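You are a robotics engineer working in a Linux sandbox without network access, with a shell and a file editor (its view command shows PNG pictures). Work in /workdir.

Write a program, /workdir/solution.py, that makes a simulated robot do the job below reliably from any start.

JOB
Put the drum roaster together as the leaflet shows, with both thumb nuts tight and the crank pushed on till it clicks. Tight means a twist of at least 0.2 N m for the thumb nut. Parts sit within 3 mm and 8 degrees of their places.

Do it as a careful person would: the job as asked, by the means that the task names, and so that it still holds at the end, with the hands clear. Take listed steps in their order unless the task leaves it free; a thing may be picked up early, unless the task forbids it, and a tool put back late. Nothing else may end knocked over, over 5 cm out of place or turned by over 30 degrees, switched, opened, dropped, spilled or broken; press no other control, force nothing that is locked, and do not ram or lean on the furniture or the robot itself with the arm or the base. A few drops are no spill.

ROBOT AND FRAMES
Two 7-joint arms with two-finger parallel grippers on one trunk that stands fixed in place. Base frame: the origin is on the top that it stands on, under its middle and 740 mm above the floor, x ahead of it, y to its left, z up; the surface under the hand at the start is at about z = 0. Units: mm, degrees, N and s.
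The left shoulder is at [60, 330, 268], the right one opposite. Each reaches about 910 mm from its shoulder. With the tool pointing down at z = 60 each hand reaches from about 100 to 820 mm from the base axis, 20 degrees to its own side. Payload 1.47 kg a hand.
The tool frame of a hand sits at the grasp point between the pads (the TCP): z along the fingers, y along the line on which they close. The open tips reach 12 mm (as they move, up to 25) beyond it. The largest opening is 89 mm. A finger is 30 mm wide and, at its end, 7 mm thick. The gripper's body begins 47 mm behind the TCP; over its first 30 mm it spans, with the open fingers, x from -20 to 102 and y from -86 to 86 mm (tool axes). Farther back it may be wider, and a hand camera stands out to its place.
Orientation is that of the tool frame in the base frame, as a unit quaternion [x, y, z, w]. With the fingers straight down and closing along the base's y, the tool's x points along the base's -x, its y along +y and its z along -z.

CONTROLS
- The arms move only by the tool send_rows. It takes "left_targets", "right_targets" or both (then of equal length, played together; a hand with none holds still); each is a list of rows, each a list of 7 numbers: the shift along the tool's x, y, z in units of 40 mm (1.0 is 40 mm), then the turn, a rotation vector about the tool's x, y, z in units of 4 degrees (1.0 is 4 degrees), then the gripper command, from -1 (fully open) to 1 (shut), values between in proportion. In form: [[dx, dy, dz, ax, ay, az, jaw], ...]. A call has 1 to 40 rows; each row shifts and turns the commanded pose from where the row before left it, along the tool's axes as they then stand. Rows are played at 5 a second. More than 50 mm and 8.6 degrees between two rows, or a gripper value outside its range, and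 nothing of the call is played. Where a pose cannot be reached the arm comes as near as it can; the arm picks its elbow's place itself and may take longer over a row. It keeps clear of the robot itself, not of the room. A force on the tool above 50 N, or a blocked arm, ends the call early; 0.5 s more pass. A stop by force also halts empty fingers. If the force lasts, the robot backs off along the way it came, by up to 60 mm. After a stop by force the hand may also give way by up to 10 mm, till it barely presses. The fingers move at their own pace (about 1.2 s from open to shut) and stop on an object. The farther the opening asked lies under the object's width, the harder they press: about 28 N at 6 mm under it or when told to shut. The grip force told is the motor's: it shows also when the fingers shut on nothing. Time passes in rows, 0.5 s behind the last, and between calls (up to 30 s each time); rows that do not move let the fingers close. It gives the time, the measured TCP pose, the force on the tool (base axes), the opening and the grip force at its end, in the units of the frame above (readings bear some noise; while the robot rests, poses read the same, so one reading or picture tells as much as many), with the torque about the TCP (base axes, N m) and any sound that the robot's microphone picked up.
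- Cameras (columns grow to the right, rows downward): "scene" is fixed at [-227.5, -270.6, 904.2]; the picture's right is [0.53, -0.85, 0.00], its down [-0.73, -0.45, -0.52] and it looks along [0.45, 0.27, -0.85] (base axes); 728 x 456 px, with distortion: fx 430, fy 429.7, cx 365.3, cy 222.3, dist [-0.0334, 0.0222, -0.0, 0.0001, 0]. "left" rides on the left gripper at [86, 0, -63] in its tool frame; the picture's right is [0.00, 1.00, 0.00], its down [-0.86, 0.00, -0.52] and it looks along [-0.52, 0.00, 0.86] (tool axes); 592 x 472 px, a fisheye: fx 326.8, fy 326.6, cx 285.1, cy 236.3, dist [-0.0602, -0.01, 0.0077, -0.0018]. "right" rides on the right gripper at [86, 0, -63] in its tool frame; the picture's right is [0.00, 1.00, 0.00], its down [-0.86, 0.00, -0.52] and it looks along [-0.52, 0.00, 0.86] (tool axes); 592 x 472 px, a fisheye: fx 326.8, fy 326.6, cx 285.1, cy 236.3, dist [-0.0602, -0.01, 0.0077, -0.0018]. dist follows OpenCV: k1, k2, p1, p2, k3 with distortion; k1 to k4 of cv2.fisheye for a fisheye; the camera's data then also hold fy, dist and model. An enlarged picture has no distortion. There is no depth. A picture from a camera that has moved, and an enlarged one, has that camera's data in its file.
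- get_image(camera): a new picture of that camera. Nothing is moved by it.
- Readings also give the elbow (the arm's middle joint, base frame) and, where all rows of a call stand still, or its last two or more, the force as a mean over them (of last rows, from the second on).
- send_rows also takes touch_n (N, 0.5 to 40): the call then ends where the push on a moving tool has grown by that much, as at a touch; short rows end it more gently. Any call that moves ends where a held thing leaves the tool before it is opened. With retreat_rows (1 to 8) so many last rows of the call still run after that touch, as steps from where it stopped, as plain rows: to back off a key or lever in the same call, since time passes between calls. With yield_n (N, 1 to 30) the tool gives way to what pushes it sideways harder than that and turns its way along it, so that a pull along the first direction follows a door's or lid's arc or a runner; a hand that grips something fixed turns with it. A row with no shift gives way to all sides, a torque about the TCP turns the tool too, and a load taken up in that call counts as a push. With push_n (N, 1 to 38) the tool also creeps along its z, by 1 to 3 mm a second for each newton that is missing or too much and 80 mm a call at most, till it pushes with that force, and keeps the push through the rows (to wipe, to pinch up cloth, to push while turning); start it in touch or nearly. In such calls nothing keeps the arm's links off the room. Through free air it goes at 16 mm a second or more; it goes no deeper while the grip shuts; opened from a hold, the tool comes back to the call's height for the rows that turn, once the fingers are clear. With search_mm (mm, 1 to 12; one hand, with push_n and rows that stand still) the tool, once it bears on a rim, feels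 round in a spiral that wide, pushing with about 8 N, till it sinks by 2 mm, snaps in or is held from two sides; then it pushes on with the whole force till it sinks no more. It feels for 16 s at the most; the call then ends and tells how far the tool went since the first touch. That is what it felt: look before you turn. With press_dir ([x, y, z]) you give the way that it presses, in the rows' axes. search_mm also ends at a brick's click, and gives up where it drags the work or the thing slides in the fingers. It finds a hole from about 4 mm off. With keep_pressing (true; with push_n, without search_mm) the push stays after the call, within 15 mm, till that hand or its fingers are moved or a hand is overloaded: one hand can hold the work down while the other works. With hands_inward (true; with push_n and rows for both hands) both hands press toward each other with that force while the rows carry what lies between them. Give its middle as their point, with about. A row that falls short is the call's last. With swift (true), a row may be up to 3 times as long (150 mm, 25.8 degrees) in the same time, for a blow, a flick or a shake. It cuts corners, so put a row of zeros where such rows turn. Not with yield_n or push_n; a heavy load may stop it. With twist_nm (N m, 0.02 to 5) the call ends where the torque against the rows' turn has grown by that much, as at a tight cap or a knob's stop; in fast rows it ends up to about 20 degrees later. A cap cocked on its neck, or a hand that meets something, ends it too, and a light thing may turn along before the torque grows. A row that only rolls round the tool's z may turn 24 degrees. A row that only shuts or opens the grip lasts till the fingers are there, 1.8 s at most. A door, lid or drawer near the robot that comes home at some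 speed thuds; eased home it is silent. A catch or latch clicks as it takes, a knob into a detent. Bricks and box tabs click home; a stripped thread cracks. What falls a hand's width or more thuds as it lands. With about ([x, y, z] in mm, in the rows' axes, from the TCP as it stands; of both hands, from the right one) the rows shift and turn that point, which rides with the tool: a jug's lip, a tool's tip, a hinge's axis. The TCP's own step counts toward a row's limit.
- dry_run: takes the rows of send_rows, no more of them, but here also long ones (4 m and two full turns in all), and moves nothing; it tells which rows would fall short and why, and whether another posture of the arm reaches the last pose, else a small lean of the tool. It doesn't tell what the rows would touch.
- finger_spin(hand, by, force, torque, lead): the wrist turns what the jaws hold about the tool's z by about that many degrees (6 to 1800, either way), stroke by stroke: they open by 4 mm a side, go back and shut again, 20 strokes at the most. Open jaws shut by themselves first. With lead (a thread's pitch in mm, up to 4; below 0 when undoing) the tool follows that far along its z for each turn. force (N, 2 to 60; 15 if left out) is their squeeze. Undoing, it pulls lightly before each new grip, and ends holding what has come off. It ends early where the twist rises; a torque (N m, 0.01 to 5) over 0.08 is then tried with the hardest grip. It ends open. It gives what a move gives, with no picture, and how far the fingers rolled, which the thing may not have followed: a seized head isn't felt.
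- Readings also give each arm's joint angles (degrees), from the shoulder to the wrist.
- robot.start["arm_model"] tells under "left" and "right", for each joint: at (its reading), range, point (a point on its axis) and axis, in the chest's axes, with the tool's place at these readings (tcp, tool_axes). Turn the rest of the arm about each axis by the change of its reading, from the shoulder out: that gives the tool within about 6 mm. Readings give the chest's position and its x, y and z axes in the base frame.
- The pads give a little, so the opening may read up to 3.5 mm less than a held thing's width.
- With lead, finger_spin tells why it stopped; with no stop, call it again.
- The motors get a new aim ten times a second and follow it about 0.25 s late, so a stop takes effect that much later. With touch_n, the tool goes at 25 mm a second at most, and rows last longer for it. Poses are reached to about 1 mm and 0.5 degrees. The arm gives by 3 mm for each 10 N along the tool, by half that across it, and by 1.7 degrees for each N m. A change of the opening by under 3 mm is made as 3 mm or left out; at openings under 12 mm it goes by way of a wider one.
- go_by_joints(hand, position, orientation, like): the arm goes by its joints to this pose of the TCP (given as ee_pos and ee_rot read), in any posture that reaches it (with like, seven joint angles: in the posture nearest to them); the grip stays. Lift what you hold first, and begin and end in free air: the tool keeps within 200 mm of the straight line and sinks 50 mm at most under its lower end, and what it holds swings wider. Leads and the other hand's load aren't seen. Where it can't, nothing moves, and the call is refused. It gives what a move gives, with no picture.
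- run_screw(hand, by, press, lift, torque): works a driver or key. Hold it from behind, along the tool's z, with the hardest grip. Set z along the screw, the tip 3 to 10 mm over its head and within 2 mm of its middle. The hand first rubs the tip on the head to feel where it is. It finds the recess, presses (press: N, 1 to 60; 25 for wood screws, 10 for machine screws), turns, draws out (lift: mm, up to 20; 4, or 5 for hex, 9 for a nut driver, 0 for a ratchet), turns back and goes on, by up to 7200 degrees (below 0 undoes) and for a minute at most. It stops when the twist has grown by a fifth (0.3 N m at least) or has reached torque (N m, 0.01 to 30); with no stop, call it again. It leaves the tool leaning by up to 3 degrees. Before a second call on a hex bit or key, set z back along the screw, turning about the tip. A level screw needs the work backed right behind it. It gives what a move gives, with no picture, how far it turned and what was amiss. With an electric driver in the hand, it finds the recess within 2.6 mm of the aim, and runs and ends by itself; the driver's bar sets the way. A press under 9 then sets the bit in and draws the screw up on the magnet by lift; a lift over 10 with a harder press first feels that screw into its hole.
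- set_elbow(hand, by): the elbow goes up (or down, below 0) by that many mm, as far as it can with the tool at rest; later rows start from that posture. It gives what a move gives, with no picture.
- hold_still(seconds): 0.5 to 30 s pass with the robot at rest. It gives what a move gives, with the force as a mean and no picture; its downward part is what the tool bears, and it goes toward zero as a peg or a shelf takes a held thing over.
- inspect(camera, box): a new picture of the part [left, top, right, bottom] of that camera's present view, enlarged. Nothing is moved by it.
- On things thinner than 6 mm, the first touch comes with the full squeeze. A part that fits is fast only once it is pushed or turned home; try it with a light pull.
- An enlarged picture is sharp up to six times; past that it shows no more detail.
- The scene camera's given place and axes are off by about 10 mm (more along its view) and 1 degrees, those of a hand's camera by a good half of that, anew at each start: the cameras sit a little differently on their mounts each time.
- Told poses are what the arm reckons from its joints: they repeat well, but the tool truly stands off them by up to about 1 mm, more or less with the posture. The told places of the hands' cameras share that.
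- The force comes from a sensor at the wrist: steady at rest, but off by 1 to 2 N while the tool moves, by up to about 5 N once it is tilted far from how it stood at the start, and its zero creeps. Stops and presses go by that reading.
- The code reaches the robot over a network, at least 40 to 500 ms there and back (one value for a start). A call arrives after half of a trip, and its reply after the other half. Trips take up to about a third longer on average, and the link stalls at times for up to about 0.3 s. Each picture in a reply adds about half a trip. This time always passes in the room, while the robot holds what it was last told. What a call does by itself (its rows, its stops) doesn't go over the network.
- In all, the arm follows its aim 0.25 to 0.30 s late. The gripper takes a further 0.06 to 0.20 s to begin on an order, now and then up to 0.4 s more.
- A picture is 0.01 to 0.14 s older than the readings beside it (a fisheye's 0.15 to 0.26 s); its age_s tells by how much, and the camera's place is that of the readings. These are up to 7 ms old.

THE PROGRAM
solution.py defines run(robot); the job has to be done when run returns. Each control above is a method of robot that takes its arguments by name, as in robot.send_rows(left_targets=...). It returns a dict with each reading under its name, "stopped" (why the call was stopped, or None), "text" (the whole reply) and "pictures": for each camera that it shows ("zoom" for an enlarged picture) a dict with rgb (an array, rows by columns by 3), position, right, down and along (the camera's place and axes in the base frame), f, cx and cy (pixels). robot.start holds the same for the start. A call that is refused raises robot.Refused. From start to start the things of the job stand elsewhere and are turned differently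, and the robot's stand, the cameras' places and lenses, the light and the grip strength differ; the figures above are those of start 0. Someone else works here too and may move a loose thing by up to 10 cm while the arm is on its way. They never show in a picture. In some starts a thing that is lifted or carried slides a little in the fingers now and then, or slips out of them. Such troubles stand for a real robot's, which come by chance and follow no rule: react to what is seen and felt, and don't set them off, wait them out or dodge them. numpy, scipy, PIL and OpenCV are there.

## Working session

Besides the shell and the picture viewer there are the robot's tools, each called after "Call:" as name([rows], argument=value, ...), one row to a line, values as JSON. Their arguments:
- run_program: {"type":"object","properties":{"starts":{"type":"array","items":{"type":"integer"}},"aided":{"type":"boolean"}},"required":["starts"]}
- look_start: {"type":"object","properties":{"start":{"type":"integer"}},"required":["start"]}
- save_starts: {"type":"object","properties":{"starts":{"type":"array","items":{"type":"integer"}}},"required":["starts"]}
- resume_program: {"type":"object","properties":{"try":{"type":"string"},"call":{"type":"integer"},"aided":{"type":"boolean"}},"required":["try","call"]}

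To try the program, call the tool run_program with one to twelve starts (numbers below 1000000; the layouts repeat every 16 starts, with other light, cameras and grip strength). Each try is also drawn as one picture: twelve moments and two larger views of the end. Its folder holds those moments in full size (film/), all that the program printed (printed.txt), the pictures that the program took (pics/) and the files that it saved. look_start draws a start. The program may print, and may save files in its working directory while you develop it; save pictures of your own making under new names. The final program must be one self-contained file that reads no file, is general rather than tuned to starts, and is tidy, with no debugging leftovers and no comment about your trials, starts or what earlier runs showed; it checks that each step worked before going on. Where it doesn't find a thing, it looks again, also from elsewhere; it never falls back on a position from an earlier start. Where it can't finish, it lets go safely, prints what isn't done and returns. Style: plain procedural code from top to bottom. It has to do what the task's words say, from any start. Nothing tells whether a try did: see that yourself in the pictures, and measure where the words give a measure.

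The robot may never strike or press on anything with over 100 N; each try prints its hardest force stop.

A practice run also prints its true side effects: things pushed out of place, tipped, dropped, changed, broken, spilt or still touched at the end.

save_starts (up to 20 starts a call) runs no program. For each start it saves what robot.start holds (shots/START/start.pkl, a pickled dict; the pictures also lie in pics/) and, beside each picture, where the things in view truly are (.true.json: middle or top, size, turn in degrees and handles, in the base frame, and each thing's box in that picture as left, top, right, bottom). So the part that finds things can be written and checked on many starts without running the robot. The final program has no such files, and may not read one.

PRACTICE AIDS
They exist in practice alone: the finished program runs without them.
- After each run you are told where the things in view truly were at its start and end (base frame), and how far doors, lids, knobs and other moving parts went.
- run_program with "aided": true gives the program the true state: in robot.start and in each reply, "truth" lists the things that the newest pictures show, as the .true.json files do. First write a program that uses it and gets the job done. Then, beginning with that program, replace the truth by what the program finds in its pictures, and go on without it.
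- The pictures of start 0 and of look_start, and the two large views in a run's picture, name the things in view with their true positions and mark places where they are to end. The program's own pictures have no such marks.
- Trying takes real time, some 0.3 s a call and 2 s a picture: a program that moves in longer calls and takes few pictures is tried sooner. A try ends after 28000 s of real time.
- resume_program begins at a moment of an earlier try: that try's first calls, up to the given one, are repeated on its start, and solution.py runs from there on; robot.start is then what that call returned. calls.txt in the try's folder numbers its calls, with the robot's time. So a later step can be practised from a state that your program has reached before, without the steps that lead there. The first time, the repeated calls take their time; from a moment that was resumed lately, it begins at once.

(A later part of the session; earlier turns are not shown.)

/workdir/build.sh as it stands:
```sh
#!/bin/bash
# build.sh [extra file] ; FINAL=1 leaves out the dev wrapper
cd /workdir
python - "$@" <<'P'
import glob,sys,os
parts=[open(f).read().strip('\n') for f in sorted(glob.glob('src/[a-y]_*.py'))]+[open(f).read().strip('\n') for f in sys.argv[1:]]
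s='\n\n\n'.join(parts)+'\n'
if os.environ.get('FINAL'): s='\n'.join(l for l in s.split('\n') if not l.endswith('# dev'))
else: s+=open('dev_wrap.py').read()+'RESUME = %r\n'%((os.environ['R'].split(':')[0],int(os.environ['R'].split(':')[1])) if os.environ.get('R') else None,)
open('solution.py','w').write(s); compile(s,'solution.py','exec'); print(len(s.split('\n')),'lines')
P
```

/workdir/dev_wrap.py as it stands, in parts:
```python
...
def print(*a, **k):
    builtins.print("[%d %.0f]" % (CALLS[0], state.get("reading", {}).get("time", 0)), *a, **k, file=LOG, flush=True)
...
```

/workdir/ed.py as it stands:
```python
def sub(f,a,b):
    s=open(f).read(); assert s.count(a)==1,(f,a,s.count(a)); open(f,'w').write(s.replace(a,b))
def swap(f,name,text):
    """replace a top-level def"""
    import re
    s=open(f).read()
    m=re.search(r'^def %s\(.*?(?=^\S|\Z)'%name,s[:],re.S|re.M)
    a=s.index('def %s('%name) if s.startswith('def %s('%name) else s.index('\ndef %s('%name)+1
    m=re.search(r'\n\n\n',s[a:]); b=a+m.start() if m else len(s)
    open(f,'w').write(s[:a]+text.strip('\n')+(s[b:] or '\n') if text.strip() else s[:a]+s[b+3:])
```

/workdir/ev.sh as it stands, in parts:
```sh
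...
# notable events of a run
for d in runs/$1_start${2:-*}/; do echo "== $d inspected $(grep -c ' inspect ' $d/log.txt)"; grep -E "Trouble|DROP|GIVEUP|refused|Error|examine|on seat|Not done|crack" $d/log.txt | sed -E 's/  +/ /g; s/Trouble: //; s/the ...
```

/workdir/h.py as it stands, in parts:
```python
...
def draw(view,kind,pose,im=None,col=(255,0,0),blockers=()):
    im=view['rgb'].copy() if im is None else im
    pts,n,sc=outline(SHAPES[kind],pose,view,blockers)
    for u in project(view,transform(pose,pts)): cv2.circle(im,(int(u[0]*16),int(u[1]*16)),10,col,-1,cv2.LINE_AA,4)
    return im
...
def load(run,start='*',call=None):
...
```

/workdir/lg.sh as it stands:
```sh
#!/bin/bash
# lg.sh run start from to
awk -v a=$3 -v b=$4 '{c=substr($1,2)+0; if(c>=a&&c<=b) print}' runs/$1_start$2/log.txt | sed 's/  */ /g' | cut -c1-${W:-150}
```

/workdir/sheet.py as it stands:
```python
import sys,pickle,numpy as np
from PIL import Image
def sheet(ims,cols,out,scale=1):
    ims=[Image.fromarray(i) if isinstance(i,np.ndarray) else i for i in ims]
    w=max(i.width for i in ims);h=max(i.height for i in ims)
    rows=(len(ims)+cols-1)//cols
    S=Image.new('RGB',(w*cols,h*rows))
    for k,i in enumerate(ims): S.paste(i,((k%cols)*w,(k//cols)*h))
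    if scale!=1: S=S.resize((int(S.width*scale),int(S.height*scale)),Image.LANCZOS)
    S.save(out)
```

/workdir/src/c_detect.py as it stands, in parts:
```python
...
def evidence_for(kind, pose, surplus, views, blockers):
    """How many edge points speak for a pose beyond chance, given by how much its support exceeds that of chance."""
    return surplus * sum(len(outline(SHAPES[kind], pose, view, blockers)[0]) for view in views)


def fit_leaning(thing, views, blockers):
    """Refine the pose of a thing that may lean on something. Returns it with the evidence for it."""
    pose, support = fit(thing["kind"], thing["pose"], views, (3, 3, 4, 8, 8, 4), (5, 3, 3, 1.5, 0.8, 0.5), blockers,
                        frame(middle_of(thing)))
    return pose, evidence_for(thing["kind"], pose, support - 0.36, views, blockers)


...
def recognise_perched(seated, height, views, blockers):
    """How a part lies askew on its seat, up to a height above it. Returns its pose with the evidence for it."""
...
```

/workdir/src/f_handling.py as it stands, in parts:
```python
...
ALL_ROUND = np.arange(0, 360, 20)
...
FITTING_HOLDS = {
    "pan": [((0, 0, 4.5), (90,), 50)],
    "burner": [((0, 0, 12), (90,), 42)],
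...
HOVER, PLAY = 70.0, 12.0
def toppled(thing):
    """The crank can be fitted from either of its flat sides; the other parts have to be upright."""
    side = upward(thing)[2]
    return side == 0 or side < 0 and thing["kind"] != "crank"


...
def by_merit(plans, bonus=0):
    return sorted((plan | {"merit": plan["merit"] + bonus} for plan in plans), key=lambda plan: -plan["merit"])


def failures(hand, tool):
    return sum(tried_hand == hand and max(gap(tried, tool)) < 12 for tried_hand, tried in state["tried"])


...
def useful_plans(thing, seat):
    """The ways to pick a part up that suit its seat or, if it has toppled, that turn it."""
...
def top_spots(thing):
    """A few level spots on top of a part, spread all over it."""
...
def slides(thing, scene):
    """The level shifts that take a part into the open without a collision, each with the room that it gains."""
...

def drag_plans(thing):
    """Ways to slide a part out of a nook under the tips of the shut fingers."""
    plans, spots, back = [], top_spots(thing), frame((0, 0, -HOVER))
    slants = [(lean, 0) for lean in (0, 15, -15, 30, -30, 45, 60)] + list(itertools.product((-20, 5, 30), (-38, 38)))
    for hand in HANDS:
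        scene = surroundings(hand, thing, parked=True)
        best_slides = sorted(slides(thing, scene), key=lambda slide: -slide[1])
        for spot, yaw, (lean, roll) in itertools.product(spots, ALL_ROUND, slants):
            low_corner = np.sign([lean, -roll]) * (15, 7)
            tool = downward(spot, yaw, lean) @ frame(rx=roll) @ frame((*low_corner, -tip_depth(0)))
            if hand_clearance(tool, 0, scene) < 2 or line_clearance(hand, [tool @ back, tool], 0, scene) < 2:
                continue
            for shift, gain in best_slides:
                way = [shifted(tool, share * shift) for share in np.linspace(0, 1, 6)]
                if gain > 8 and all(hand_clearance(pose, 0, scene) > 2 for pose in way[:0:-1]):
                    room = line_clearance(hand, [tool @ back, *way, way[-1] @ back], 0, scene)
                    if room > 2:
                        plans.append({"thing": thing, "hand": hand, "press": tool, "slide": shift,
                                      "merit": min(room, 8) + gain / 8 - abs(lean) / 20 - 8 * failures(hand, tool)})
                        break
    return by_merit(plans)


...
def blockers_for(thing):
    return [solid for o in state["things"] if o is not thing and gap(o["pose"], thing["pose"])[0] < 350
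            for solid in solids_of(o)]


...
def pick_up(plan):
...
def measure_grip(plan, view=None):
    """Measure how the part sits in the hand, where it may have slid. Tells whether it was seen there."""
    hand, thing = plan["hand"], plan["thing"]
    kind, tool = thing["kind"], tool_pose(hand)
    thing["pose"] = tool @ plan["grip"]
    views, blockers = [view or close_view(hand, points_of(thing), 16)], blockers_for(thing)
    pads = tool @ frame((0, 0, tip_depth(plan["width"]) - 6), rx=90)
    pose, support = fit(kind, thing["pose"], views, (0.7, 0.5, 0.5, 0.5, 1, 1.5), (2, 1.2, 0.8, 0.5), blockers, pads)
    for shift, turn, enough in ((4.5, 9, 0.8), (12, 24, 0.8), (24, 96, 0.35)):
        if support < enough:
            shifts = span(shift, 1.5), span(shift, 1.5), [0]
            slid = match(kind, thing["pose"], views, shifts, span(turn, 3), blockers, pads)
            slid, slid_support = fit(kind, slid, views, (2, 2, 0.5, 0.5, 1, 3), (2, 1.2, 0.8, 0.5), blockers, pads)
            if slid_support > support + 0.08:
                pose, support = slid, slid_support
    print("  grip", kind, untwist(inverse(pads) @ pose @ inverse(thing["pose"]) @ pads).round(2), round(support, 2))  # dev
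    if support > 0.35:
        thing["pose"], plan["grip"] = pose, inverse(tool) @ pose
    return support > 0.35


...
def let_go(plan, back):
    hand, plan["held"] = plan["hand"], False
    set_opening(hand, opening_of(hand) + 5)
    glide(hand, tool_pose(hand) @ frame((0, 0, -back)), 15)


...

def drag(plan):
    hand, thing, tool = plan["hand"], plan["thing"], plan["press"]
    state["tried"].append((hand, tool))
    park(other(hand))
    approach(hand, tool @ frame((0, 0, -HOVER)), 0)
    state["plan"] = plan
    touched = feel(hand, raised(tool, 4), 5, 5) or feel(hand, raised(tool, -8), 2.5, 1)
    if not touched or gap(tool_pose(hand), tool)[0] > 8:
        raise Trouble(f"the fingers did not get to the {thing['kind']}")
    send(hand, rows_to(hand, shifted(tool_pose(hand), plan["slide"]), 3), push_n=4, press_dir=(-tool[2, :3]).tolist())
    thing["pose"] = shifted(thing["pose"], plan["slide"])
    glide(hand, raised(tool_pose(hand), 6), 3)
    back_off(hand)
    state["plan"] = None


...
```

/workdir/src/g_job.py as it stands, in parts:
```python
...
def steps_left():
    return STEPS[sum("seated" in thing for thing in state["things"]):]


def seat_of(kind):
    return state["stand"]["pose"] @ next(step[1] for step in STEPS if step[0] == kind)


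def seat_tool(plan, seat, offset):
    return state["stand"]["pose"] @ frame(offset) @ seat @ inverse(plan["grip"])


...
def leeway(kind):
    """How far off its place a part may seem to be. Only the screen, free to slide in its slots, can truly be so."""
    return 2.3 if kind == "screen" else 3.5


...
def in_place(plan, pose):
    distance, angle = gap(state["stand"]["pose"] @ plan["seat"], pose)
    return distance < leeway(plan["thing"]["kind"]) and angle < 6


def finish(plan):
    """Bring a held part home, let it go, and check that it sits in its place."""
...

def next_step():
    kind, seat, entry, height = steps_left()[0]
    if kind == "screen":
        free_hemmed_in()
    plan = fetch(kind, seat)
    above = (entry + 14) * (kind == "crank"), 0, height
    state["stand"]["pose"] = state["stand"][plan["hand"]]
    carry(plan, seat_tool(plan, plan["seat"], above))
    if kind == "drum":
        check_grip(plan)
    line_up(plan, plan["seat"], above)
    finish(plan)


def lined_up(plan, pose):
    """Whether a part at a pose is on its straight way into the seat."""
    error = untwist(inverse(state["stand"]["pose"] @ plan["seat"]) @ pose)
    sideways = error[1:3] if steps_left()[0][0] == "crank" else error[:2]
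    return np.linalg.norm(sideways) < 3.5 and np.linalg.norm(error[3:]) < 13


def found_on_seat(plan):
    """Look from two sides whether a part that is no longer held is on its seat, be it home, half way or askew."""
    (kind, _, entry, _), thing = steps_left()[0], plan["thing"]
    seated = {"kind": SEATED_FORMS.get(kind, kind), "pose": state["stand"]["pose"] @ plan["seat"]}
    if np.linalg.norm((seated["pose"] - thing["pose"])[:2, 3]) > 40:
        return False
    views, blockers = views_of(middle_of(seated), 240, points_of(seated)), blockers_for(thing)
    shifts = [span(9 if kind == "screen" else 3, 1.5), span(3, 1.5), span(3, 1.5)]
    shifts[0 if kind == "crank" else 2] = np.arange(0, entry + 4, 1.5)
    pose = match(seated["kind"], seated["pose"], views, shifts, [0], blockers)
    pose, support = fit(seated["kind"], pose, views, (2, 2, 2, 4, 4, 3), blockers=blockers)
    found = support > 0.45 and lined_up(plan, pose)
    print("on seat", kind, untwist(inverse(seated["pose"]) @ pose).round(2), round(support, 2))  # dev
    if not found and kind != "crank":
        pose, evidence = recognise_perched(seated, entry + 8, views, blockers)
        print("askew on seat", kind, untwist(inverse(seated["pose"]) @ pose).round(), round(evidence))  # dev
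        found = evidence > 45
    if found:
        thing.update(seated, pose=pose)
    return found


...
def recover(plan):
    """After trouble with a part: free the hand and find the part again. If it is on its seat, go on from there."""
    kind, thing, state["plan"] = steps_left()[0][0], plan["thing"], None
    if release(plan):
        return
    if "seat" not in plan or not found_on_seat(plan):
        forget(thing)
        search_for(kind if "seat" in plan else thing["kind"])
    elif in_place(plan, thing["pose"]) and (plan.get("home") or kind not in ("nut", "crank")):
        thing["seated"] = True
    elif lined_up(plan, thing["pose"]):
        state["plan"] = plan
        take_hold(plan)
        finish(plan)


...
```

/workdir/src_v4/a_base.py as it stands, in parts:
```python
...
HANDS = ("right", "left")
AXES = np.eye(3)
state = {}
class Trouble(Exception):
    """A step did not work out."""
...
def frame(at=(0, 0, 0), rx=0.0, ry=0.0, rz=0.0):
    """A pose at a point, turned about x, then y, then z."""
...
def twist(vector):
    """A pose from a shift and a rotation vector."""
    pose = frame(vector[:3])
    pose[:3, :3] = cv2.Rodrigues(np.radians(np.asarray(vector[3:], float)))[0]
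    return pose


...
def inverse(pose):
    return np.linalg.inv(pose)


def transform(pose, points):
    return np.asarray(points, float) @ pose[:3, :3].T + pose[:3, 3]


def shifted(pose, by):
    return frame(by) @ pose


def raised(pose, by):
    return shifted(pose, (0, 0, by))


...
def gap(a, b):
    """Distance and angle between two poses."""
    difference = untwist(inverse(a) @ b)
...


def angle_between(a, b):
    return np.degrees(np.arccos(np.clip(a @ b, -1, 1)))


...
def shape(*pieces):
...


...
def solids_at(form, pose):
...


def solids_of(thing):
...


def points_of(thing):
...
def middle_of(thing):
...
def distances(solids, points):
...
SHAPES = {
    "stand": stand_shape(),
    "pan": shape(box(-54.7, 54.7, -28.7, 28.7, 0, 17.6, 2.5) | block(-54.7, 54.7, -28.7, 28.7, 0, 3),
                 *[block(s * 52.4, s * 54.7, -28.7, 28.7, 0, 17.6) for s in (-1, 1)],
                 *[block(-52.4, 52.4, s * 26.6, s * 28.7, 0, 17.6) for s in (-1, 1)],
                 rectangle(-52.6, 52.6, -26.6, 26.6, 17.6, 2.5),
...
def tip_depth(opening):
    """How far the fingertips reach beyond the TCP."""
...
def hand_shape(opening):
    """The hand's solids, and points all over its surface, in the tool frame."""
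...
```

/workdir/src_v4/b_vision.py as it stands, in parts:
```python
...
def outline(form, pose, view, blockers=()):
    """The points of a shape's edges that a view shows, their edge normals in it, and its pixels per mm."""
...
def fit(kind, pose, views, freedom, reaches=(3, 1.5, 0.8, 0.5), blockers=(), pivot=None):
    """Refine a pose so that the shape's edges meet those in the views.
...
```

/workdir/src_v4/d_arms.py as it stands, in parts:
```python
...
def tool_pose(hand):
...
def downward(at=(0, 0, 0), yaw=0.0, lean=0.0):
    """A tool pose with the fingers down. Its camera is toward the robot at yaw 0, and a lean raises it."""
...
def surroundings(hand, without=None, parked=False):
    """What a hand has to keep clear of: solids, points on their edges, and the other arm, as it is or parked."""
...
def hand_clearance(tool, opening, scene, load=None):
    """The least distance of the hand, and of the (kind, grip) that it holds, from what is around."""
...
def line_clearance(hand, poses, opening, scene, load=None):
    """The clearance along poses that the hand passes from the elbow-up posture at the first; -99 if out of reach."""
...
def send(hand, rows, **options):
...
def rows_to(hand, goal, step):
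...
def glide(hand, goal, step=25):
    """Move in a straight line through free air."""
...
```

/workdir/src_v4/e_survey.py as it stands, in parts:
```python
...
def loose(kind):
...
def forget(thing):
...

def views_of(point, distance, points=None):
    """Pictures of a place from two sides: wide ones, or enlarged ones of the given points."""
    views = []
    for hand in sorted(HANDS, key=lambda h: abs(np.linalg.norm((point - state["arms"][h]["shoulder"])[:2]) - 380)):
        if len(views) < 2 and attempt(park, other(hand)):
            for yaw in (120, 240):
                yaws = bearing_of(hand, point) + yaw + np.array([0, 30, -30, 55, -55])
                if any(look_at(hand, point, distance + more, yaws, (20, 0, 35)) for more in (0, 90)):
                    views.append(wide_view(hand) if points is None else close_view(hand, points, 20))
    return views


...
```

```bash
cd /workdir && W=190 ./lg.sh 038 78 96 101; echo; W=190 ./lg.sh 038 78 114 119; echo; grep -E "PLAN|TRUTH chaff|Trouble|HELD" runs/038_start78/log.txt | sed -E 's/ +/ /g; s/array//g; s/the (left|right) hand (did not get through|was stopped): stopped.*left the tool.*/SLIP \2/' | cut -c1-100 | head -64
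```

```text
[96 184] . go_b r 0 [329.9, -230.0, 341.1] F [0.2, 0.2, -0.7] T [-0.04, 0.02, -0.01] w 49.3 [ 20 -37 0 131 0 86 20] [ 20 -37 0 131 0 86 20]
[97 188] . go_b r 0 [318.8, 133.4, 270.1] F [0.1, 0.3, -0.8] T [-0.04, 0.0, -0.01] w 49.3 [ 58 10 3 97 0 72 -122] [ 61 10 0 97 0 72 -123]
[98 190] . go_b r 0 [319.3, 133.6, 182.4] F [0.0, 0.1, -1.3] T [-0.03, -0.01, -0.01] w 49.3 [ 57 14 4 107 -1 59 -122] [ 61 14 0 107 0 59 -123]
[99 191] . send r 2 [319.3, 133.7, 183.2] F [0.1, 0.3, -0.8] T [-0.05, 0.0, 0.0] w 49.3 
[100 191] grip pan [ 0.23 0.38 0.13 0.27 0.01 -0.05] 0.6
[100 191] stand [-0.19 0.01 0.03 -0. -0. 0.01] 0.62
[101 194] HELD chaff pan [ 1. 7.7 43.2 4. ] [318. 141. 19.]
[101 194] . send r 11 [319.8, 133.2, 62.2] F [0.3, 0.0, -0.2] T [0.0, 0.03, -0.01] w 21.3 stopped in row 9 (right hand): the held thing left the tool; the commanded pose is now the measured 
[101 194] Trouble: the right hand did not get through: stopped in row 9 (right hand): the held thing left the tool; the commanded pose is now the measured one.
[101 194] SNAP

[114 220] on seat pan [-6.11 -1.66 -2.05 2.12 -0.73 0.8 ] 0.42
[114 220] askew on seat pan [ -8. -4. 5. -11. 5. 0.] 101
[114 220] SNAP
[114 220] PLAN pan left None 9 False [-100. 0. 0.]
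[115 253] . send l 3 [315.8, 119.7, 161.5] F [0.2, 0.1, 0.1] T [0.0, 0.05, 0.04] w 0.0 
[116 255] . go_b l 0 [315.5, 119.4, 270.2] F [0.2, 0.1, 0.3] T [-0.02, 0.06, 0.04] w 0.0 [ 44 -19 6 129 -14 83 130] [ 45 -19 5 129 -14 83 130]
[117 261] . go_b l 0 [240.2, 147.5, 97.6] F [0.0, 0.0, 0.1] T [0.0, 0.07, 0.05] w 0.0 [ 72 -30 0 173 -54 50 -150] [ 71 -30 0 173 -54 50 -150]
[118 262] . send l 2 [240.2, 147.5, 97.7] F [0.1, 0.2, 0.2] T [-0.04, 0.1, 0.03] w 0.0 
[119 266] . send l 15 {'touch_n': 5} [281.4, 158.1, 51.1] F [0.3, 0.3, 1.4] T [-0.05, 0.07, 0.02] w 0.0 stopped in row 15 (left hand): touch
[119 266] Trouble: the fingers did not get to the pan.
[119 266] SNAP

[62 92] PLAN pan right 58 5 (([134. , 122.3, 0. ]), ([0., 0., 1.])) None
[81 159] TRUTH chaff pan [133.0, 123.0, 10.0] -8.0 1
[84 162] PLAN pan right 50 11 False None
[101 194] HELD chaff pan [ 1. 7.7 43.2 4. ] [318. 141. 19.]
[101 194] Trouble: SLIP did not get through
[102 196] TRUTH chaff pan [318.0, 141.0, 19.0] 93.0 4
[114 220] PLAN pan left None 9 False [-100. 0. 0.]
[119 266] Trouble: the fingers did not get to the pan.
[138 310] PLAN pan right 50 -8 (([158. , 121.46, 0. ]), ([0., 0., 1.])) None
[155 360] Trouble: SLIP was stopped
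[156 362] TRUTH chaff pan [321.0, 146.0, 22.0] 98.0 8
[174 403] PLAN pan left 58 -7 (([158. , 97.46, 0. ]), ([0., 0., 1.])) None
[191 455] TRUTH chaff pan [158.0, 98.0, 14.0] 53.0 0
[192 457] TRUTH chaff pan [158.0, 96.0, 9.0] 53.0 0
[195 461] PLAN pan right 50 15 False None
[216 501] HELD chaff pan [ -0.3 -13.1 71. 4. ] [320. 120. 19.]
[216 501] Trouble: SLIP did not get through
[217 503] TRUTH chaff pan [320.0, 120.0, 19.0] 95.0 4
[230 528] PLAN pan left None 7 False [-96.59 -25.88 0. ]
[236 575] Trouble: the fingers did not get to the pan.
[254 616] PLAN pan left None 5 False [-100. 0. 0.]
[261 670] TRUTH chaff pan [320.0, 119.0, 21.0] 88.0 8
[278 702] PLAN pan right None 11 False [-57.96 -15.53 0. ]
[283 746] Trouble: the fingers did not get to the pan.
[307 799] PLAN pan right 50 -12 (([158. , 121.55, 0. ]), ([0., 0., 1.])) None
[338 882] TRUTH chaff pan [158.0, 122.0, 9.0] -137.0 0
[341 886] PLAN pan right 50 15 False None
[356 914] HELD chaff pan [ 0.8 -3.2 74.4 4. ] [319. 130. 19.]
[356 914] Trouble: SLIP did not get through
[357 916] TRUTH chaff pan [319.0, 130.0, 19.0] -87.0 4
[368 937] PLAN pan left None 6 False [-100. 0. 0.]
[374 983] Trouble: the fingers did not get to the pan.
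[376 987] TRUTH chaff pan [319.0, 129.0, 22.0] -86.0 9
[393 1028] PLAN pan left None 4 False [-100. 0. 0.]
[398 1074] Trouble: the fingers did not get to the pan.
[417 1117] PLAN pan left None 4 False [-100. 0. 0.]
[421 1158] Trouble: the fingers did not get to the pan.
[442 1205] PLAN pan left None 5 False [-100. 0. 0.]
[447 1247] Trouble: the fingers did not get to the pan.
[466 1291] PLAN pan left None 6 False [-100. 0. 0.]
[472 1338] TRUTH chaff pan [320.0, 127.0, 19.0] -84.0 4
[472 1338] Trouble: the fingers did not get to the pan.
[490 1379] PLAN pan left None 5 False [-100. 0. 0.]
[497 1433] TRUTH chaff pan [251.0, 130.0, 17.0] -92.0 176
[498 1435] TRUTH chaff pan [252.0, 131.0, 19.0] -92.0 172
[500 1439] TRUTH chaff pan [248.0, 132.0, 14.0] -90.0 172
[511 1460] PLAN pan left 58 -3 (([158. , 97.55, 17.6 ]), ([ 0., 0., -1.])) None
[530 1511] TRUTH chaff pan [158.0, 97.0, 14.0] -45.0 179
[531 1513] TRUTH chaff pan [158.0, 97.0, 10.0] -45.0 179
[544 1537] PLAN pan left 58 12 (([415.84, 511.84, 54.7 ]), ([ 1., -0., -0.])) None
[562 1590] Trouble: SLIP was stopped
[563 1591] TRUTH chaff pan [307.0, 475.0, 17.0] -113.0 171
[579 1629] PLAN pan left 58 6 (([413.72, 508.54, 54.7 ]), ([-1., 0., 0.])) None
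[587 1655] Trouble: the pan was not grasped properly.
[607 1701] PLAN pan left 58 0 (([413.76, 508.65, 54.7 ]), ([-1., 0., 0.])) None
[611 1723] Trouble: the pan is not where it was.
[631 1769] PLAN pan left 58 12 (([422. , 505.55, 17.6 ]), ([ 0., 0., -1.])) None
[635 1791] Trouble: the pan is not where it was.
[651 1830] PLAN pan left 58 10 (([422. , 505.55, 17.6 ]), ([ 0., 0., -1.])) None
[677 1895] PLAN pan left 58 15 (([413.92, 509.04, 54.7 ]), ([-1., 0., 0.])) None
[685 1927] TRUTH chaff pan [420.0, 509.0, 9.0] -114.0 180
[696 1950] TRUTH chaff pan [437.0, 500.0, 9.0] -23.0 180
[698 1952] Trouble: the pan is not where it was.
[713 1986] PLAN pan left 58 15 (([413.92, 509.03, 54.7 ]), ([ 1., -0., -0.])) None
```

```bash
cd /workdir && cat > t24.py <<'E'
from h import *
import re
def polish(kind,best,views,blockers,n=40):
    random=np.random.default_rng(0)
    for _ in range(n):
        thing={'kind':kind,'pose':best[0]}
        pivot=frame(middle_of(thing))
        thing['pose']=pivot@twist(random.normal(0,(2,2,2.5,4,4,2)))@inverse(pivot)@best[0]
        best=max(best,fit_leaning(thing,views,blockers),key=lambda i:i[1])
    return best
ims=[]
for run,st,calls in ((38,78,(114,138,174,230,254,278,307,368,393,417,466)),(33,65,(94,))):
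  V=load(run,st,calls[0])
  for c in calls:
    vs=[v for v in V if v['call']<=c and v['rgb'].shape[0]==592 or v['call']==c][-3:]
    vs=[v for v in vs if v['call']>c-12 and v.get('model')!='fisheye']
    tr=[t for t in vs[-1]['truth'] if t['name']=='chaff pan']
    if not tr: continue
    tr=tr[0]
    seated={'kind':'pan','pose':state['stand']['pose']}; bl=solids_of(state['stand'])
    t=time.time(); b=recognise_perched(seated,15,vs,bl); t1=time.time(); b2=polish('pan',b,vs,bl)
    f=lambda b:((transform(b[0],(0,0,8.8))-tr['centre']).round().tolist(),round(angle_between(b[0][:3,2],AXES[2])),round(b[1]))
    print(c,len(vs),'tilt',tr['tilt'],f(b),f(b2),round(t1-t),round(time.time()-t1))
    if c in (114,174): ims+=[draw(v,'pan',b2[0],blockers=bl) for v in vs[:2]]
sheet(ims,4,'/workdir/v/a.png',0.55)
E
python t24.py; grep -h -E " grip (screen|burner|ring|cap|nut|pan)" runs/03*/log.txt | sed 's/[][]/ /g' | awk '{y=$6; if (y>1.2) printf "%s:%.1f ", $4, y}'
```

```text
114 2 tilt 4 ([-2.0, -0.0, 0.0], 12, 101) ([-2.0, -0.0, 0.0], 12, 112) 16 4
138 2 tilt 4 ([-2.0, -0.0, -0.0], 11, 121) ([-2.0, -0.0, -0.0], 11, 122) 16 5
174 2 tilt 8 ([-1.0, -0.0, -2.0], 7, 157) ([-1.0, 0.0, -2.0], 8, 162) 16 4
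230 2 tilt 4 ([-1.0, 0.0, -1.0], 6, 110) ([-2.0, -1.0, -2.0], 3, 148) 16 4
254 2 tilt 4 ([-1.0, -1.0, -1.0], 9, 115) ([-2.0, -1.0, -2.0], 3, 137) 16 4
278 2 tilt 8 ([-4.0, 9.0, 10.0], 14, 19) ([-5.0, 1.0, 12.0], 17, 35) 5 2
307 2 tilt 8 ([-1.0, -1.0, -1.0], 6, 270) ([-1.0, -1.0, -1.0], 6, 270) 16 5
368 2 tilt 4 ([-1.0, -1.0, -2.0], 2, 213) ([-1.0, -1.0, -2.0], 2, 213) 16 4
393 2 tilt 4 ([-1.0, -1.0, -1.0], 9, 122) ([-1.0, -1.0, -1.0], 9, 123) 16 4
417 2 tilt 4 ([-2.0, -1.0, -0.0], 10, 105) ([-2.0, -1.0, -0.0], 10, 105) 15 4
466 2 tilt 4 ([-1.0, -1.0, -1.0], 3, 227) ([-1.0, -1.0, -1.0], 3, 228) 14 4
94 2 tilt 17 ([-0.0, -0.0, 0.0], 18, 245) ([-0.0, -0.0, 0.0], 18, 245) 14 4
cap:1.6 screen:4.8 pan:6.8 cap:1.5 cap:1.8 nut:3.0 pan:5.0 cap:2.9 screen:2.9 screen:4.2 pan:2.0 pan:15.2 pan:15.1 pan:14.5 cap:1.6 cap:2.2 
```

View /workdir/v/a.png

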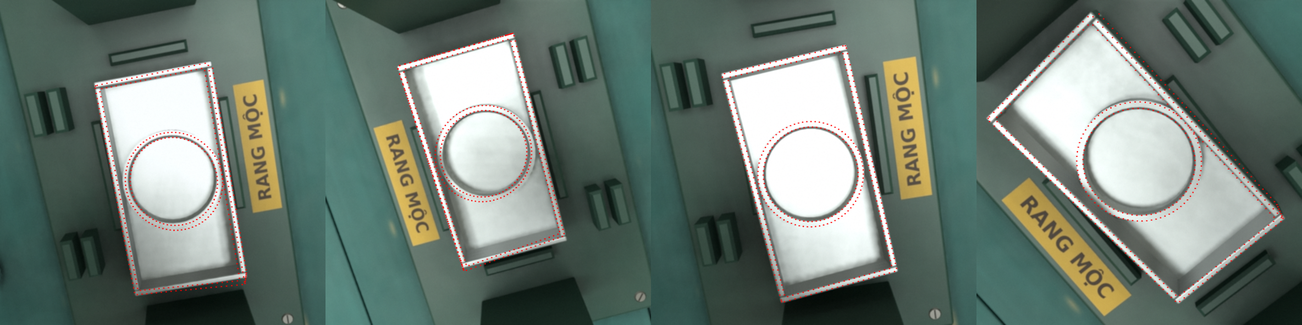

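```bash
cd /workdir && awk '{c=substr($1,2)+0; if(c>=651) print}' runs/038_start78/log.txt | grep -E "PLAN|TRUTH chaff|Trouble|HELD|grip|held|examine" | sed -E 's/ +/ /g; s/array//g' | cut -c1-100 | head -48; W=130 ./lg.sh 038 78 692 697
```

```text
[651 1830] examine pan [305. 475. 9.] [ 0. 0. -1.] 6 103
[651 1830] PLAN pan left 58 10 (([422. , 505.55, 17.6 ]), ([ 0., 0., -1.])) None
[660 1865] held chaff pan [ 27.7 -0.5 18. 170. ] [307. 474. 21.]
[662 1867] grip pan [-0. 1.98 0.03 0.04 -0.07 5.1 ] 0.63
[665 1872] grip pan [ 0.19 -0.16 0.47 0.09 0.2 0.07] 0.62
[677 1895] examine pan [420. 507. 9.] [ 0. 0. -1.] 0 79
[677 1895] PLAN pan left 58 15 (([413.92, 509.04, 54.7 ]), ([-1., 0., 0.])) None
[685 1927] TRUTH chaff pan [420.0, 509.0, 9.0] -114.0 180
[686 1928] held chaff pan [-23.9 -0.9 36.6 180. ] [420. 509. 16.]
[688 1931] grip pan [-0.07 -0.16 0.13 0.5 0.38 0.18] 0.69
[693 1939] grip pan [ -0.34 15.23 -0.01 -0.07 0.23 -22.92] 0.81
[696 1950] TRUTH chaff pan [437.0, 500.0, 9.0] -23.0 180
[698 1952] Trouble: the pan is not where it was.
[713 1986] examine pan [436. 499. 9.] [ 0. 0. -1.] 0 82
[713 1986] PLAN pan left 58 15 (([413.92, 509.03, 54.7 ]), ([ 1., -0., -0.])) None
[722 2016] held chaff pan [-22.6 1.3 36. 180. ] [437. 501. 16.]
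[724 2019] grip pan [ 0.33 0.16 -0.4 0.2 -0.35 0.3 ] 0.63
[728 2028] grip pan [ -0.5 15.12 -0.02 -0.07 0.23 -23.03] 0.81
[733 2042] Trouble: the pan is not where it was.
[748 2077] examine pan [436. 499. 9.] [ 0. 0. -1.] 0 76
[748 2077] PLAN pan left 58 7 (([413.91, 509.01, 54.7 ]), ([ 1., -0., -0.])) None
[757 2113] held chaff pan [-22.5 1.4 35.4 180. ] [437. 501. 17.]
[759 2115] grip pan [ 0.36 0.35 -0.1 0.22 -0.43 0.37] 0.64
[763 2125] grip pan [ -0.74 14.5 -0.01 -0.07 0.22 -22.53] 0.77
[768 2138] Trouble: the pan is not where it was.
[783 2173] examine pan [439. 498. 9.] [ 0. 0. -1.] 0 95
[783 2173] PLAN pan left 58 13 (([446. , 505.55, 17.6 ]), ([ 0., 0., -1.])) None
[792 2210] held chaff pan [-31.3 -0.7 15.7 180. ] [439. 499. 17.]
[794 2212] grip pan [-0.07 0.47 -0.46 -0.08 -0. 0.31] 0.79
[797 2215] grip pan [-0.09 -0.04 0.01 -0.08 0.06 0.02] 0.79
[798 2220] TRUTH chaff pan [446.0, 507.0, 14.0] -24.0 179
[799 2222] TRUTH chaff pan [446.0, 507.0, 9.0] -24.0 180
[809 2238] examine pan [446. 506. 10.] [ 0. 0. -1.] 0 65
[809 2238] PLAN pan left 58 12 (([446. , 505.55, 17.6 ]), ([ 0., 0., -1.])) None
[818 2273] held chaff pan [ 29.1 -1.2 14.7 180. ] [445. 507. 17.]
[820 2276] grip pan [ 0.42 0.29 -0.42 0.11 -0.14 -0.23] 0.77
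[823 2279] grip pan [-0.09 -0.01 -0.1 0.04 -0.06 0.01] 0.77
[835 2303] examine pan [445. 506. 9.] [ 0. 0. -1.] 0 74
[835 2303] PLAN pan left 58 12 (([446. , 505.55, 17.6 ]), ([ 0., 0., -1.])) None
[844 2334] held chaff pan [ 28.7 0.6 15.1 180. ] [446. 507. 17.]
[845 2334] . send l 7 [473.3, 495.4, 93.8] F [0.9, 0.4, 0.1] T [-0.06, 0.1, 0.02] w 16.4 stopped in 
[845 2337] Trouble: the left hand did not get through: stopped in row 7 (left hand): the held thing 
[692 1939] . send l 2 [348.5, 537.8, 129.6] F [0.1, 0.3, -0.6] T [-0.07, 0.1, -0.01] w 58.4 
[693 1939] grip pan [ -0.34 15.23 -0.01 -0.07 0.23 -22.92] 0.81
[694 1943] . send l 13 {'touch_n': 6} [400.7, 515.4, 114.5] F [0.1, 0.1, -0.7] T [-0.03, 0.04, 0.01] w 58.4 
[695 1948] . send l 24 {'touch_n': 3} [398.7, 515.9, 97.1] F [0.0, -0.3, 0.3] T [0.02, 0.01, 0.04] w 58.4 stopped in row 22 (left 
[696 1950] TRUTH chaff pan [437.0, 500.0, 9.0] -23.0 180
[696 1950] . send l 3 [398.8, 515.8, 97.1] F [0.0, 0.0, 0.1] T [-0.02, 0.04, 0.02] w 63.7 
[697 1952] . send l 7 [360.5, 532.5, 152.8] F [0.1, 0.2, -0.1] T [-0.05, 0.04, 0.0] w 63.7 
```

```bash
cd /workdir && cat > t25.py <<'E'
from h import *
V=load(38,78,698)
plan=state['plan']; ims=[]
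for v in V:
    if v['call'] in (688,693):
        tool=v['tool']; pose0=tool@inverse(plan['tool'])
        pads = tool @ frame((0, 0, tip_depth(58) - 6), rx=90)
        p,s=fit('pan',pose0,[v],(0.7, 0.5, 0.5, 0.5, 1, 1.5), (2, 1.2, 0.8, 0.5),[],pads)
        q=tool@plan['grip']
        print(s,len(outline(SHAPES['pan'],p,v)[0]),len(outline(SHAPES['pan'],q,v)[0]))
        ims.append(draw(v,'pan',p))
ims.append(draw(v0:=[v for v in V if v['call']==693][0],'pan',q))
sheet(ims,3,'/workdir/v/a.png',0.65)
E
python t25.py
```

```text
0.6934020659597672 133 77
0.6296548215637385 134 79
```

View /workdir/v/a.png

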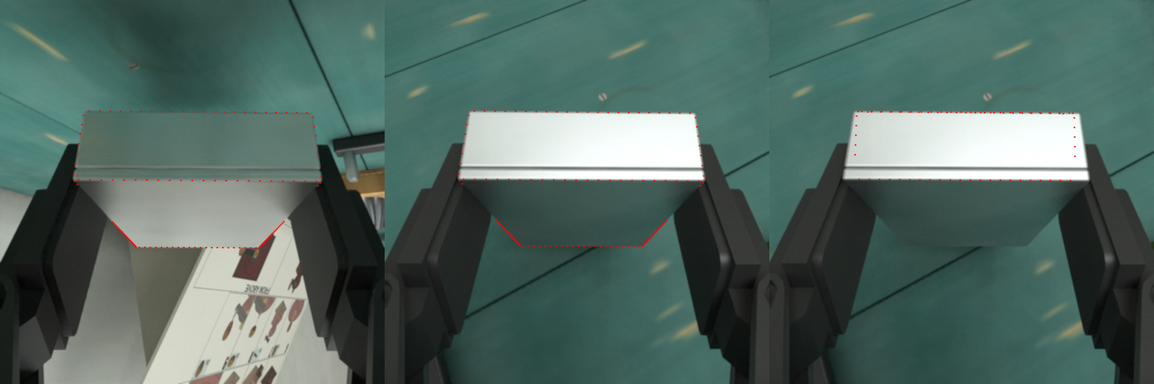

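```bash
cd /workdir && cat x_drop.py | head -30; cat > e1.py <<'E'
from ed import *
F,G,E='src/f_handling.py','src/g_job.py','src/e_survey.py'
sub(F,'''            if slid_support > support + 0.08:
                pose''','''            met = [evidence_for(kind, *guess, views, blockers) for guess in ((pose, support), (slid, slid_support))]
            if slid_support > support + 0.08 and met[1] > met[0]:
                pose''')
sub(F,'''"pan": [((0, 0, 4.5), (90,), 50)],''','''"pan": [((0, 0, 3.3), (90,), 50)],''')
swap(F,'drag_plans','''
def drag_plans(thing, target=None):
    """Ways to slide a part under the tips of the shut fingers: by its middle to a target, or else out of a nook."""
    plans, spots, back = [], top_spots(thing)[:None if target is None else 1], frame((0, 0, -HOVER))
    slants = [(lean, 0) for lean in (0, 15, -15, 30, -30, 45, 60)] + list(itertools.product((-20, 5, 30), (-38, 38)))
    for hand in HANDS:
        scene = surroundings(hand, thing, parked=True)
        shifts = slides(thing, scene) if target is None else [((target - thing["pose"][:3, 3]) * (1, 1, 0), 80)]
        for spot, yaw, (lean, roll) in itertools.product(spots, ALL_ROUND, slants):
            low_corner = np.sign([lean, -roll]) * (15, 7)
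            tool = downward(spot, yaw, lean) @ frame(rx=roll) @ frame((*low_corner, -tip_depth(0)))
            if (distances(solids_at(hand_shape(0), raised(tool, 2)), points_of(thing)).min() < 0
                    or hand_clearance(tool, 0, scene) < 2 or line_clearance(hand, [tool @ back, tool], 0, scene) < 2):
                continue
            for shift, gain in sorted(shifts, key=lambda slide: -slide[1]):
                way = [shifted(tool, share * shift) for share in np.linspace(0, 1, 6)]
                if gain > 8 and all(hand_clearance(pose, 0, scene) > 2 for pose in way[:0:-1]):
                    room = line_clearance(hand, [tool @ back, *way, way[-1] @ back], 0, scene)
                    if room > 2:
                        merit = min(room, 8) + gain / 8 - np.hypot(lean, roll) / 15 - 8 * failures(hand, tool)
                        plans.append({"thing": thing, "hand": hand, "press": tool, "slide": shift, "merit": merit})
                        break
    return by_merit(plans)
''')
sub(F,'''def drag(plan):
''','''def drag(plan, stirring=0):
    """Slide a part under the fingertips and then, to work it into a recess, round a shrinking spiral of a radius."""
''')
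sub(F,'''    send(hand, rows_to(hand, shifted(tool_pose(hand), plan["slide"]), 3), push_n=4, press_dir=(-tool[2, :3]).tolist())
''','''    rows = rows_to(hand, shifted(tool_pose(hand), plan["slide"]), 3)
    if stirring:
        spiral = [transform(frame(rz=24 * i), (stirring * min(i / 3, 1, 3 - i / 15), 0, 0)) for i in range(46)]
        rows += [np.r_[step @ tool[:3, :3] / 40, rows[0][3:]].tolist() for step in np.diff(spiral, axis=0)]
    send(hand, rows, push_n=4, press_dir=(-tool[2, :3]).tolist())
''')
sub(E,'''def views_of(point, distance, points=None):''','''def views_of(point, distance, points=None, leans=(20, 0, 35)):''')
sub(E,'''distance + more, yaws, (20, 0, 35))''','''distance + more, yaws, leans)''')
sub(G,'''views_of(middle_of(seated), 240, points_of(seated)), blockers_for(thing)''','''views_of(middle_of(seated), 240, points_of(seated), (5, 20, 35)), blockers_for(thing)''')
sub(G,'''def next_step():
    kind, seat, entry, height = steps_left()[0]
''','''def nudge_home(pan, seat):
    """Slide a pan that has fallen onto the stand's rails into its seat. Tells whether it sits there."""
    for _ in range(2):
        perched = not toppled(pan) and gap(pan["pose"], seat_of("pan"))[0] < 50
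        plans = drag_plans(pan, seat_of("pan")[:3, 3]) if perched else []
        if not plans:
            break
        drag(plans[0], stirring=4)
        plan = plans[0] | {"seat": seat}
        if not found_on_seat(plan):
            forget(pan)
            break
        if in_place(plan, pan["pose"]):
            pan["seated"] = True
            return True
    return False


def next_step():
    kind, seat, entry, height = steps_left()[0]
    if any(nudge_home(pan, seat) for pan in loose("pan")):
        return
''')
sub(G,'''    elif lined_up(plan, thing["pose"]):
''','''    elif lined_up(plan, thing["pose"]) and kind != "pan":
''')
sub(G,'''    """How far off its place a part may seem to be. Only the screen, free to slide in its slots, can truly be so."""
    return 2.3 if kind == "screen" else 3.5''','''    """How far off its place a part may seem to be. Less for those whose seats let them rest just a little off."""
    return 2.3 if kind in ("pan", "screen") else 3.5''')
E
python e1.py
cat > x_pan.py <<'E'
OFFS = {0: (9, 0, 0), 1: (-2.5, 0, 0), 2: (1, 3, 0), 3: (-14, -9, 12), 4: (4, 22, -6)}
_slide_in, ONCE = slide_in, []
def slide_in(plan, seat, entry, *a, **k):
    if len(ONCE) < 5 and not state.get("busy"):
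        dx, dy, turn = OFFS[len(ONCE)]
        ONCE.append(1); state["busy"] = True
        print("DROP", dx, dy, turn)
        hand = plan["hand"]
        glide(hand, seat_tool(plan, seat, (0, 0, 30)), 15)
        glide(hand, state["stand"]["pose"] @ frame((dx, dy, 9 + abs(dx) / 2), ry=-dx / 2) @ frame(rz=turn) @ seat @ inverse(plan["grip"]), 5)
        let_go(plan, 30)
        plan["thing"]["pose"] = seat_of("pan")
        raise Trouble("test")
    _slide_in(plan, seat, entry, *a, **k)
_next_step = next_step
def next_step():
    if steps_left()[0][0] == "pan":
        return _next_step()
    if len(ONCE) == 5:
        state["vain searches"] = 9
        return
    pan = [t for t in state["things"] if t["kind"] == "pan"][0]
    del pan["seated"]; state["busy"] = False; state["tried"] = []
    plan = useful_plans(pan, frame())[0]
    pick_up(plan)
    finish(plan)
E
R=038_start78:62 ./build.sh x_pan.py
```

```text
def run(robot):
    begin(robot)
    rng=np.random.default_rng(int(abs(robot.start["left_ee_pos"][0])*10))
    def drop(thing):
        kind=thing["kind"]
        plans=any_plans(thing,9)
        if not plans: return
        plan=plans[0]; hand=plan["hand"]
        places=[p for p in open_places(thing) if 300<np.linalg.norm((p-state["arms"][hand]["shoulder"])[:2])<520 and p[0]>130 and abs(p[1]-state["stand"]["pose"][1,3])<380]
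        pick_up(plan)
        for _ in range(30):
            p=places[rng.integers(len(places))]
            T=downward((*p[:2],rng.uniform(150,220) if kind!="drum" else 110),rng.uniform(0,360),rng.uniform(30,100) if kind!="drum" else 5)
            if line_clearance(hand,[T],40,surroundings(hand,thing),load_of(plan))>15 and attempt(travel,hand,T,load_of(plan),thing): break
        at=(tool_pose(hand)@plan["grip"])[:3,3]
        set_opening(hand,85); plan["held"]=False; state["plan"]=None
        note(robot.hold_still(seconds=3))
        forget(thing)
        c=at*(1,1,0)
        for i,(yaw,lean,d) in enumerate(((120,20,360),(240,20,360),(90,10,240),(200,0,240),(290,20,240))):
            if not look_at(hand,c,d,bearing_of(hand,c)+yaw+np.array([0,30,-30,60,-60]),(lean,25)): continue
            wide_view(hand)
            T=[t for t in CALLS[1] if t["name"].endswith(kind) and "mill" not in t["name"] and not any(np.linalg.norm(points_of(o).mean(0)-t["centre"])<15 for o in loose(kind))]
            if T:
                t=min(T,key=lambda t:np.linalg.norm(t["centre"]-c)); c=np.array(t["centre"])
                r=max(t["size"])/2
                close_view(hand,c+r*np.r_[AXES,-AXES],16)
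                print("DATA",kind,t["centre"],t["yaw"],t["tilt"],t["size"])
        state["things"].append({"kind":"drum rest" if kind in("screen","pan","crank") else "drum" if kind=="drum" else "burner","pose":frame(c*(1,1,kind=="drum")),"seated":1})
    for thing in sorted([t for t in state["things"] if t["kind"] in FITTING_HOLDS],key=lambda t:t["kind"]=="drum"):
2166 lines
```

Call:
resume_program(try="038_start78", call=62, aided=true)

```text
start 78: the program ran to its end; ended at 633 s after 217 calls; force stops 0; side effects: none; picture: runs/039_start78/film.png
truly, at the start (base frame, mm): chaff pan middle [124.0, 46.0, 9.0], turned 37.0 degrees; spirit burner middle [426.0, 320.0, 21.0], turned -5.0 degrees; flame ring middle [203.0, -117.0, 9.0], turned 148.0 degrees; wind screen middle [221.0, 432.0, 48.0], turned 86.0 degrees; roasting drum middle [359.0, -75.0, 52.0], turned -77.0 degrees; bearing cap middle [302.0, 420.0, 7.0], turned -34.0 degrees; bearing cap middle [180.0, 222.0, 7.0], turned -114.0 degrees; thumb nut middle [261.0, 263.0, 7.0], turned -132.0 degrees; thumb nut middle [434.0, 185.0, 7.0], turned -15.0 degrees; roaster crank middle [110.0, -146.0, 11.0], turned -45.0 degrees; drum rest middle [351.0, -77.0, 6.0], turned -77.0 degrees; leaflet middle [590.0, 135.0, 133.0], turned -84.0 degrees
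truly, at the end (base frame, mm): chaff pan middle [319.0, 135.0, 15.0], turned 94.0 degrees; spirit burner middle [426.0, 320.0, 21.0], turned -5.0 degrees; flame ring middle [203.0, -117.0, 9.0], turned 148.0 degrees; wind screen middle [221.0, 432.0, 48.0], turned 86.0 degrees; roasting drum middle [359.0, -75.0, 52.0], turned -77.0 degrees; bearing cap middle [302.0, 420.0, 7.0], turned -34.0 degrees; bearing cap middle [180.0, 222.0, 7.0], turned -114.0 degrees; thumb nut middle [261.0, 263.0, 7.0], turned -132.0 degrees; thumb nut middle [434.0, 185.0, 7.0], turned -15.0 degrees; roaster crank middle [110.0, -146.0, 11.0], turned -45.0 degrees; leaflet middle [590.0, 135.0, 133.0], turned -84.0 degrees; drum rest middle [351.0, -77.0, 6.0], turned -77.0 degrees
Traceback (most recent call last):
  File "solution.py", line 29, in attempt
    action(*arguments)
    ~~~~~~^^^^^^^^^^^^
  File "solution.py", line 2079, in next_step
    plan = useful_plans(pan, frame())[0]
           ~~~~~~~~~~~~~~~~~~~~~~~~~~^^^
IndexError: list index out of range
```

```bash
cd /workdir && grep -E "DROP|TRUTH chaff|Trouble|seat pan|examine|PLAN|push_n|Error|inspect" runs/039_start78/log.txt | sed -E 's/ +/ /g; s/array//g; s/.press_dir.: \[[^]]*\]//' | cut -c1-110 | head -70
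```

```text
[62 93] PLAN pan right 58 5 (([134. , 122.3, 0. ]), ([0., 0., 1.])) None
[81 141] TRUTH chaff pan [134.0, 123.0, 9.0] -8.0 0
[84 145] PLAN pan right 50 11 False None
[100 174] DROP 9 0 0
[103 182] TRUTH chaff pan [320.0, 125.0, 19.0] 94.0 4
[104 183] Trouble: test.
[119 211] on seat pan [ 6.16 -0.06 8.35 0.05 1.09 0.17] 0.34
[119 211] askew on seat pan [10. -0. 3. 2. -5. 0.] 143
[130 264] TRUTH chaff pan [318.0, 135.0, 15.0] 94.0 0
[130 264] . send r 40 {'push_n': 4, } [319.7, 130.9, 32.8] F [1.6, 1.0, 3.8] T [0.0, -0.04, -0.02] w 0.0 
[131 267] . send r 9 {'push_n': 4, } [320.2, 128.5, 32.7] F [-0.8, -1.2, 4.0] T [-0.05, 0.05, 0.0] w 0.0 
[146 296] on seat pan [-0.2 -1.56 -0.57 -0.47 -0.06 0.38] 0.62
[162 326] DROP -2.5 0 0
[163 329] Trouble: the right hand did not get through: stopped in row 7 (right hand): the held thing left the 
[164 331] TRUTH chaff pan [325.0, 126.0, 26.0] 64.0 5
[176 354] on seat pan [ 4.68 2.34 6.5 1.49 1.56 -1.17] 0.17
[176 354] askew on seat pan [ 7. 5. 11. 3. 3. -29.] 187
[186 407] TRUTH chaff pan [318.0, 135.0, 26.0] 65.0 6
[186 407] . send r 40 {'push_n': 4, } [314.8, 137.1, 47.0] F [0.1, -0.4, 2.7] T [0.03, -0.04, -0.02] w 0.0 
[187 410] . send r 9 {'push_n': 4, } [316.4, 135.7, 47.0] F [-2.0, -2.1, 5.4] T [0.01, -0.04, -0.04] w 0.0 
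[202 436] on seat pan [ 0.27 2.28 3.48 4. 2.23 -0.81] 0.19
[202 436] askew on seat pan [ -0. 1. 11. 6. 1. -29.] 275
[211 480] TRUTH chaff pan [320.0, 133.0, 26.0] 65.0 5
[212 489] . send r 40 {'push_n': 4, } [321.9, 130.4, 47.4] F [-1.1, 0.1, 3.7] T [0.1, -0.02, -0.02] w 0.0 
[213 491] . send r 6 {'push_n': 4, } [322.9, 130.2, 47.5] F [-1.5, -1.6, 3.8] T [0.06, -0.03, -0.03] w 0.0 
[228 519] on seat pan [-0.42 1.61 3.14 2.16 3.11 -1.42] 0.2
[228 519] askew on seat pan [ -1. 0. 11. 6. 1. -29.] 220
[228 519] PLAN pan right 50 2 False None
[255 585] inspect pan [-1.03 0.51 -0.72 0.31 -0.08 -0.09] 0.79
[263 602] Trouble: the fingers did not get to the pan.
[279 632] on seat pan [-1.62 -0.97 -0.26 -0.51 -0.17 0.3 ] 0.64
IndexError: list index out of range
```

```bash
cd /workdir && python - <<'E'
from ed import *
sub('x_pan.py','''    plan = useful_plans(pan, frame())[0]
''','''    pan["pose"] = seat_of("pan")
    plan = useful_plans(pan, frame())[0]
''')
sub('x_pan.py','0: (9, 0, 0), 1: (-2.5, 0, 0)','0: (3, -1, 0), 1: (-2.5, 0, 0)')
E
grep -m1 SNAP runs/036_start77/log.txt; R=036_start77:$(grep -m1 SNAP runs/036_start77/log.txt | sed 's/\[//; s/ .*//') ./build.sh x_pan.py
```

```text
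[64 71] SNAP
2167 lines
```

Call:
resume_program(try="036_start77", call=64, aided=true)

```text
start 77: the program ran to its end; ended at 920 s after 471 calls; force stops 0; side effects: none; picture: runs/040_start77/film.png
truly, at the start (base frame, mm): chaff pan middle [151.0, 54.0, 9.0], turned -91.0 degrees; spirit burner middle [411.0, 146.0, 21.0], turned -77.0 degrees; flame ring middle [86.0, -181.0, 9.0], turned 65.0 degrees; wind screen middle [459.0, 343.0, 48.0], turned -159.0 degrees; roasting drum middle [331.0, -159.0, 52.0], turned -102.0 degrees; bearing cap middle [169.0, 227.0, 7.0], turned 60.0 degrees; bearing cap middle [323.0, 240.0, 7.0], turned -11.0 degrees; thumb nut middle [411.0, 252.0, 7.0], turned -50.0 degrees; thumb nut middle [366.0, 364.0, 7.0], turned -166.0 degrees; roaster crank middle [176.0, -305.0, 11.0], turned 133.0 degrees; leaflet middle [602.0, 4.0, 133.0], turned -91.0 degrees; mill crank middle [414.0, 500.0, 15.0], turned -5.0 degrees; wooden crank grip middle [292.0, 510.0, 19.0], turned -95.0 degrees; drum rest middle [323.0, -158.0, 6.0], turned -102.0 degrees; burr spindle middle [470.0, 600.0, 67.0], turned -95.0 degrees
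truly, at the end (base frame, mm): chaff pan middle [346.0, 18.0, 15.0], turned -95.0 degrees; spirit burner middle [411.0, 146.0, 21.0], turned -77.0 degrees; flame ring middle [86.0, -181.0, 9.0], turned 65.0 degrees; wind screen middle [459.0, 343.0, 48.0], turned -159.0 degrees; roasting drum middle [331.0, -159.0, 52.0], turned -102.0 degrees; bearing cap middle [169.0, 227.0, 7.0], turned 60.0 degrees; bearing cap middle [323.0, 240.0, 7.0], turned -11.0 degrees; thumb nut middle [411.0, 252.0, 7.0], turned -50.0 degrees; thumb nut middle [366.0, 364.0, 7.0], turned -166.0 degrees; roaster crank middle [176.0, -305.0, 11.0], turned 133.0 degrees; grounds drawer middle [326.0, 602.0, 22.0], turned -95.0 degrees; burr spindle middle [470.0, 600.0, 67.0], turned -95.0 degrees; wooden crank grip middle [292.0, 510.0, 19.0], turned -95.0 degrees; drilled block middle [470.0, 600.0, 10.0], turned -95.0 degrees; mill crank middle [414.0, 500.0, 15.0], turned -5.0 degrees
```

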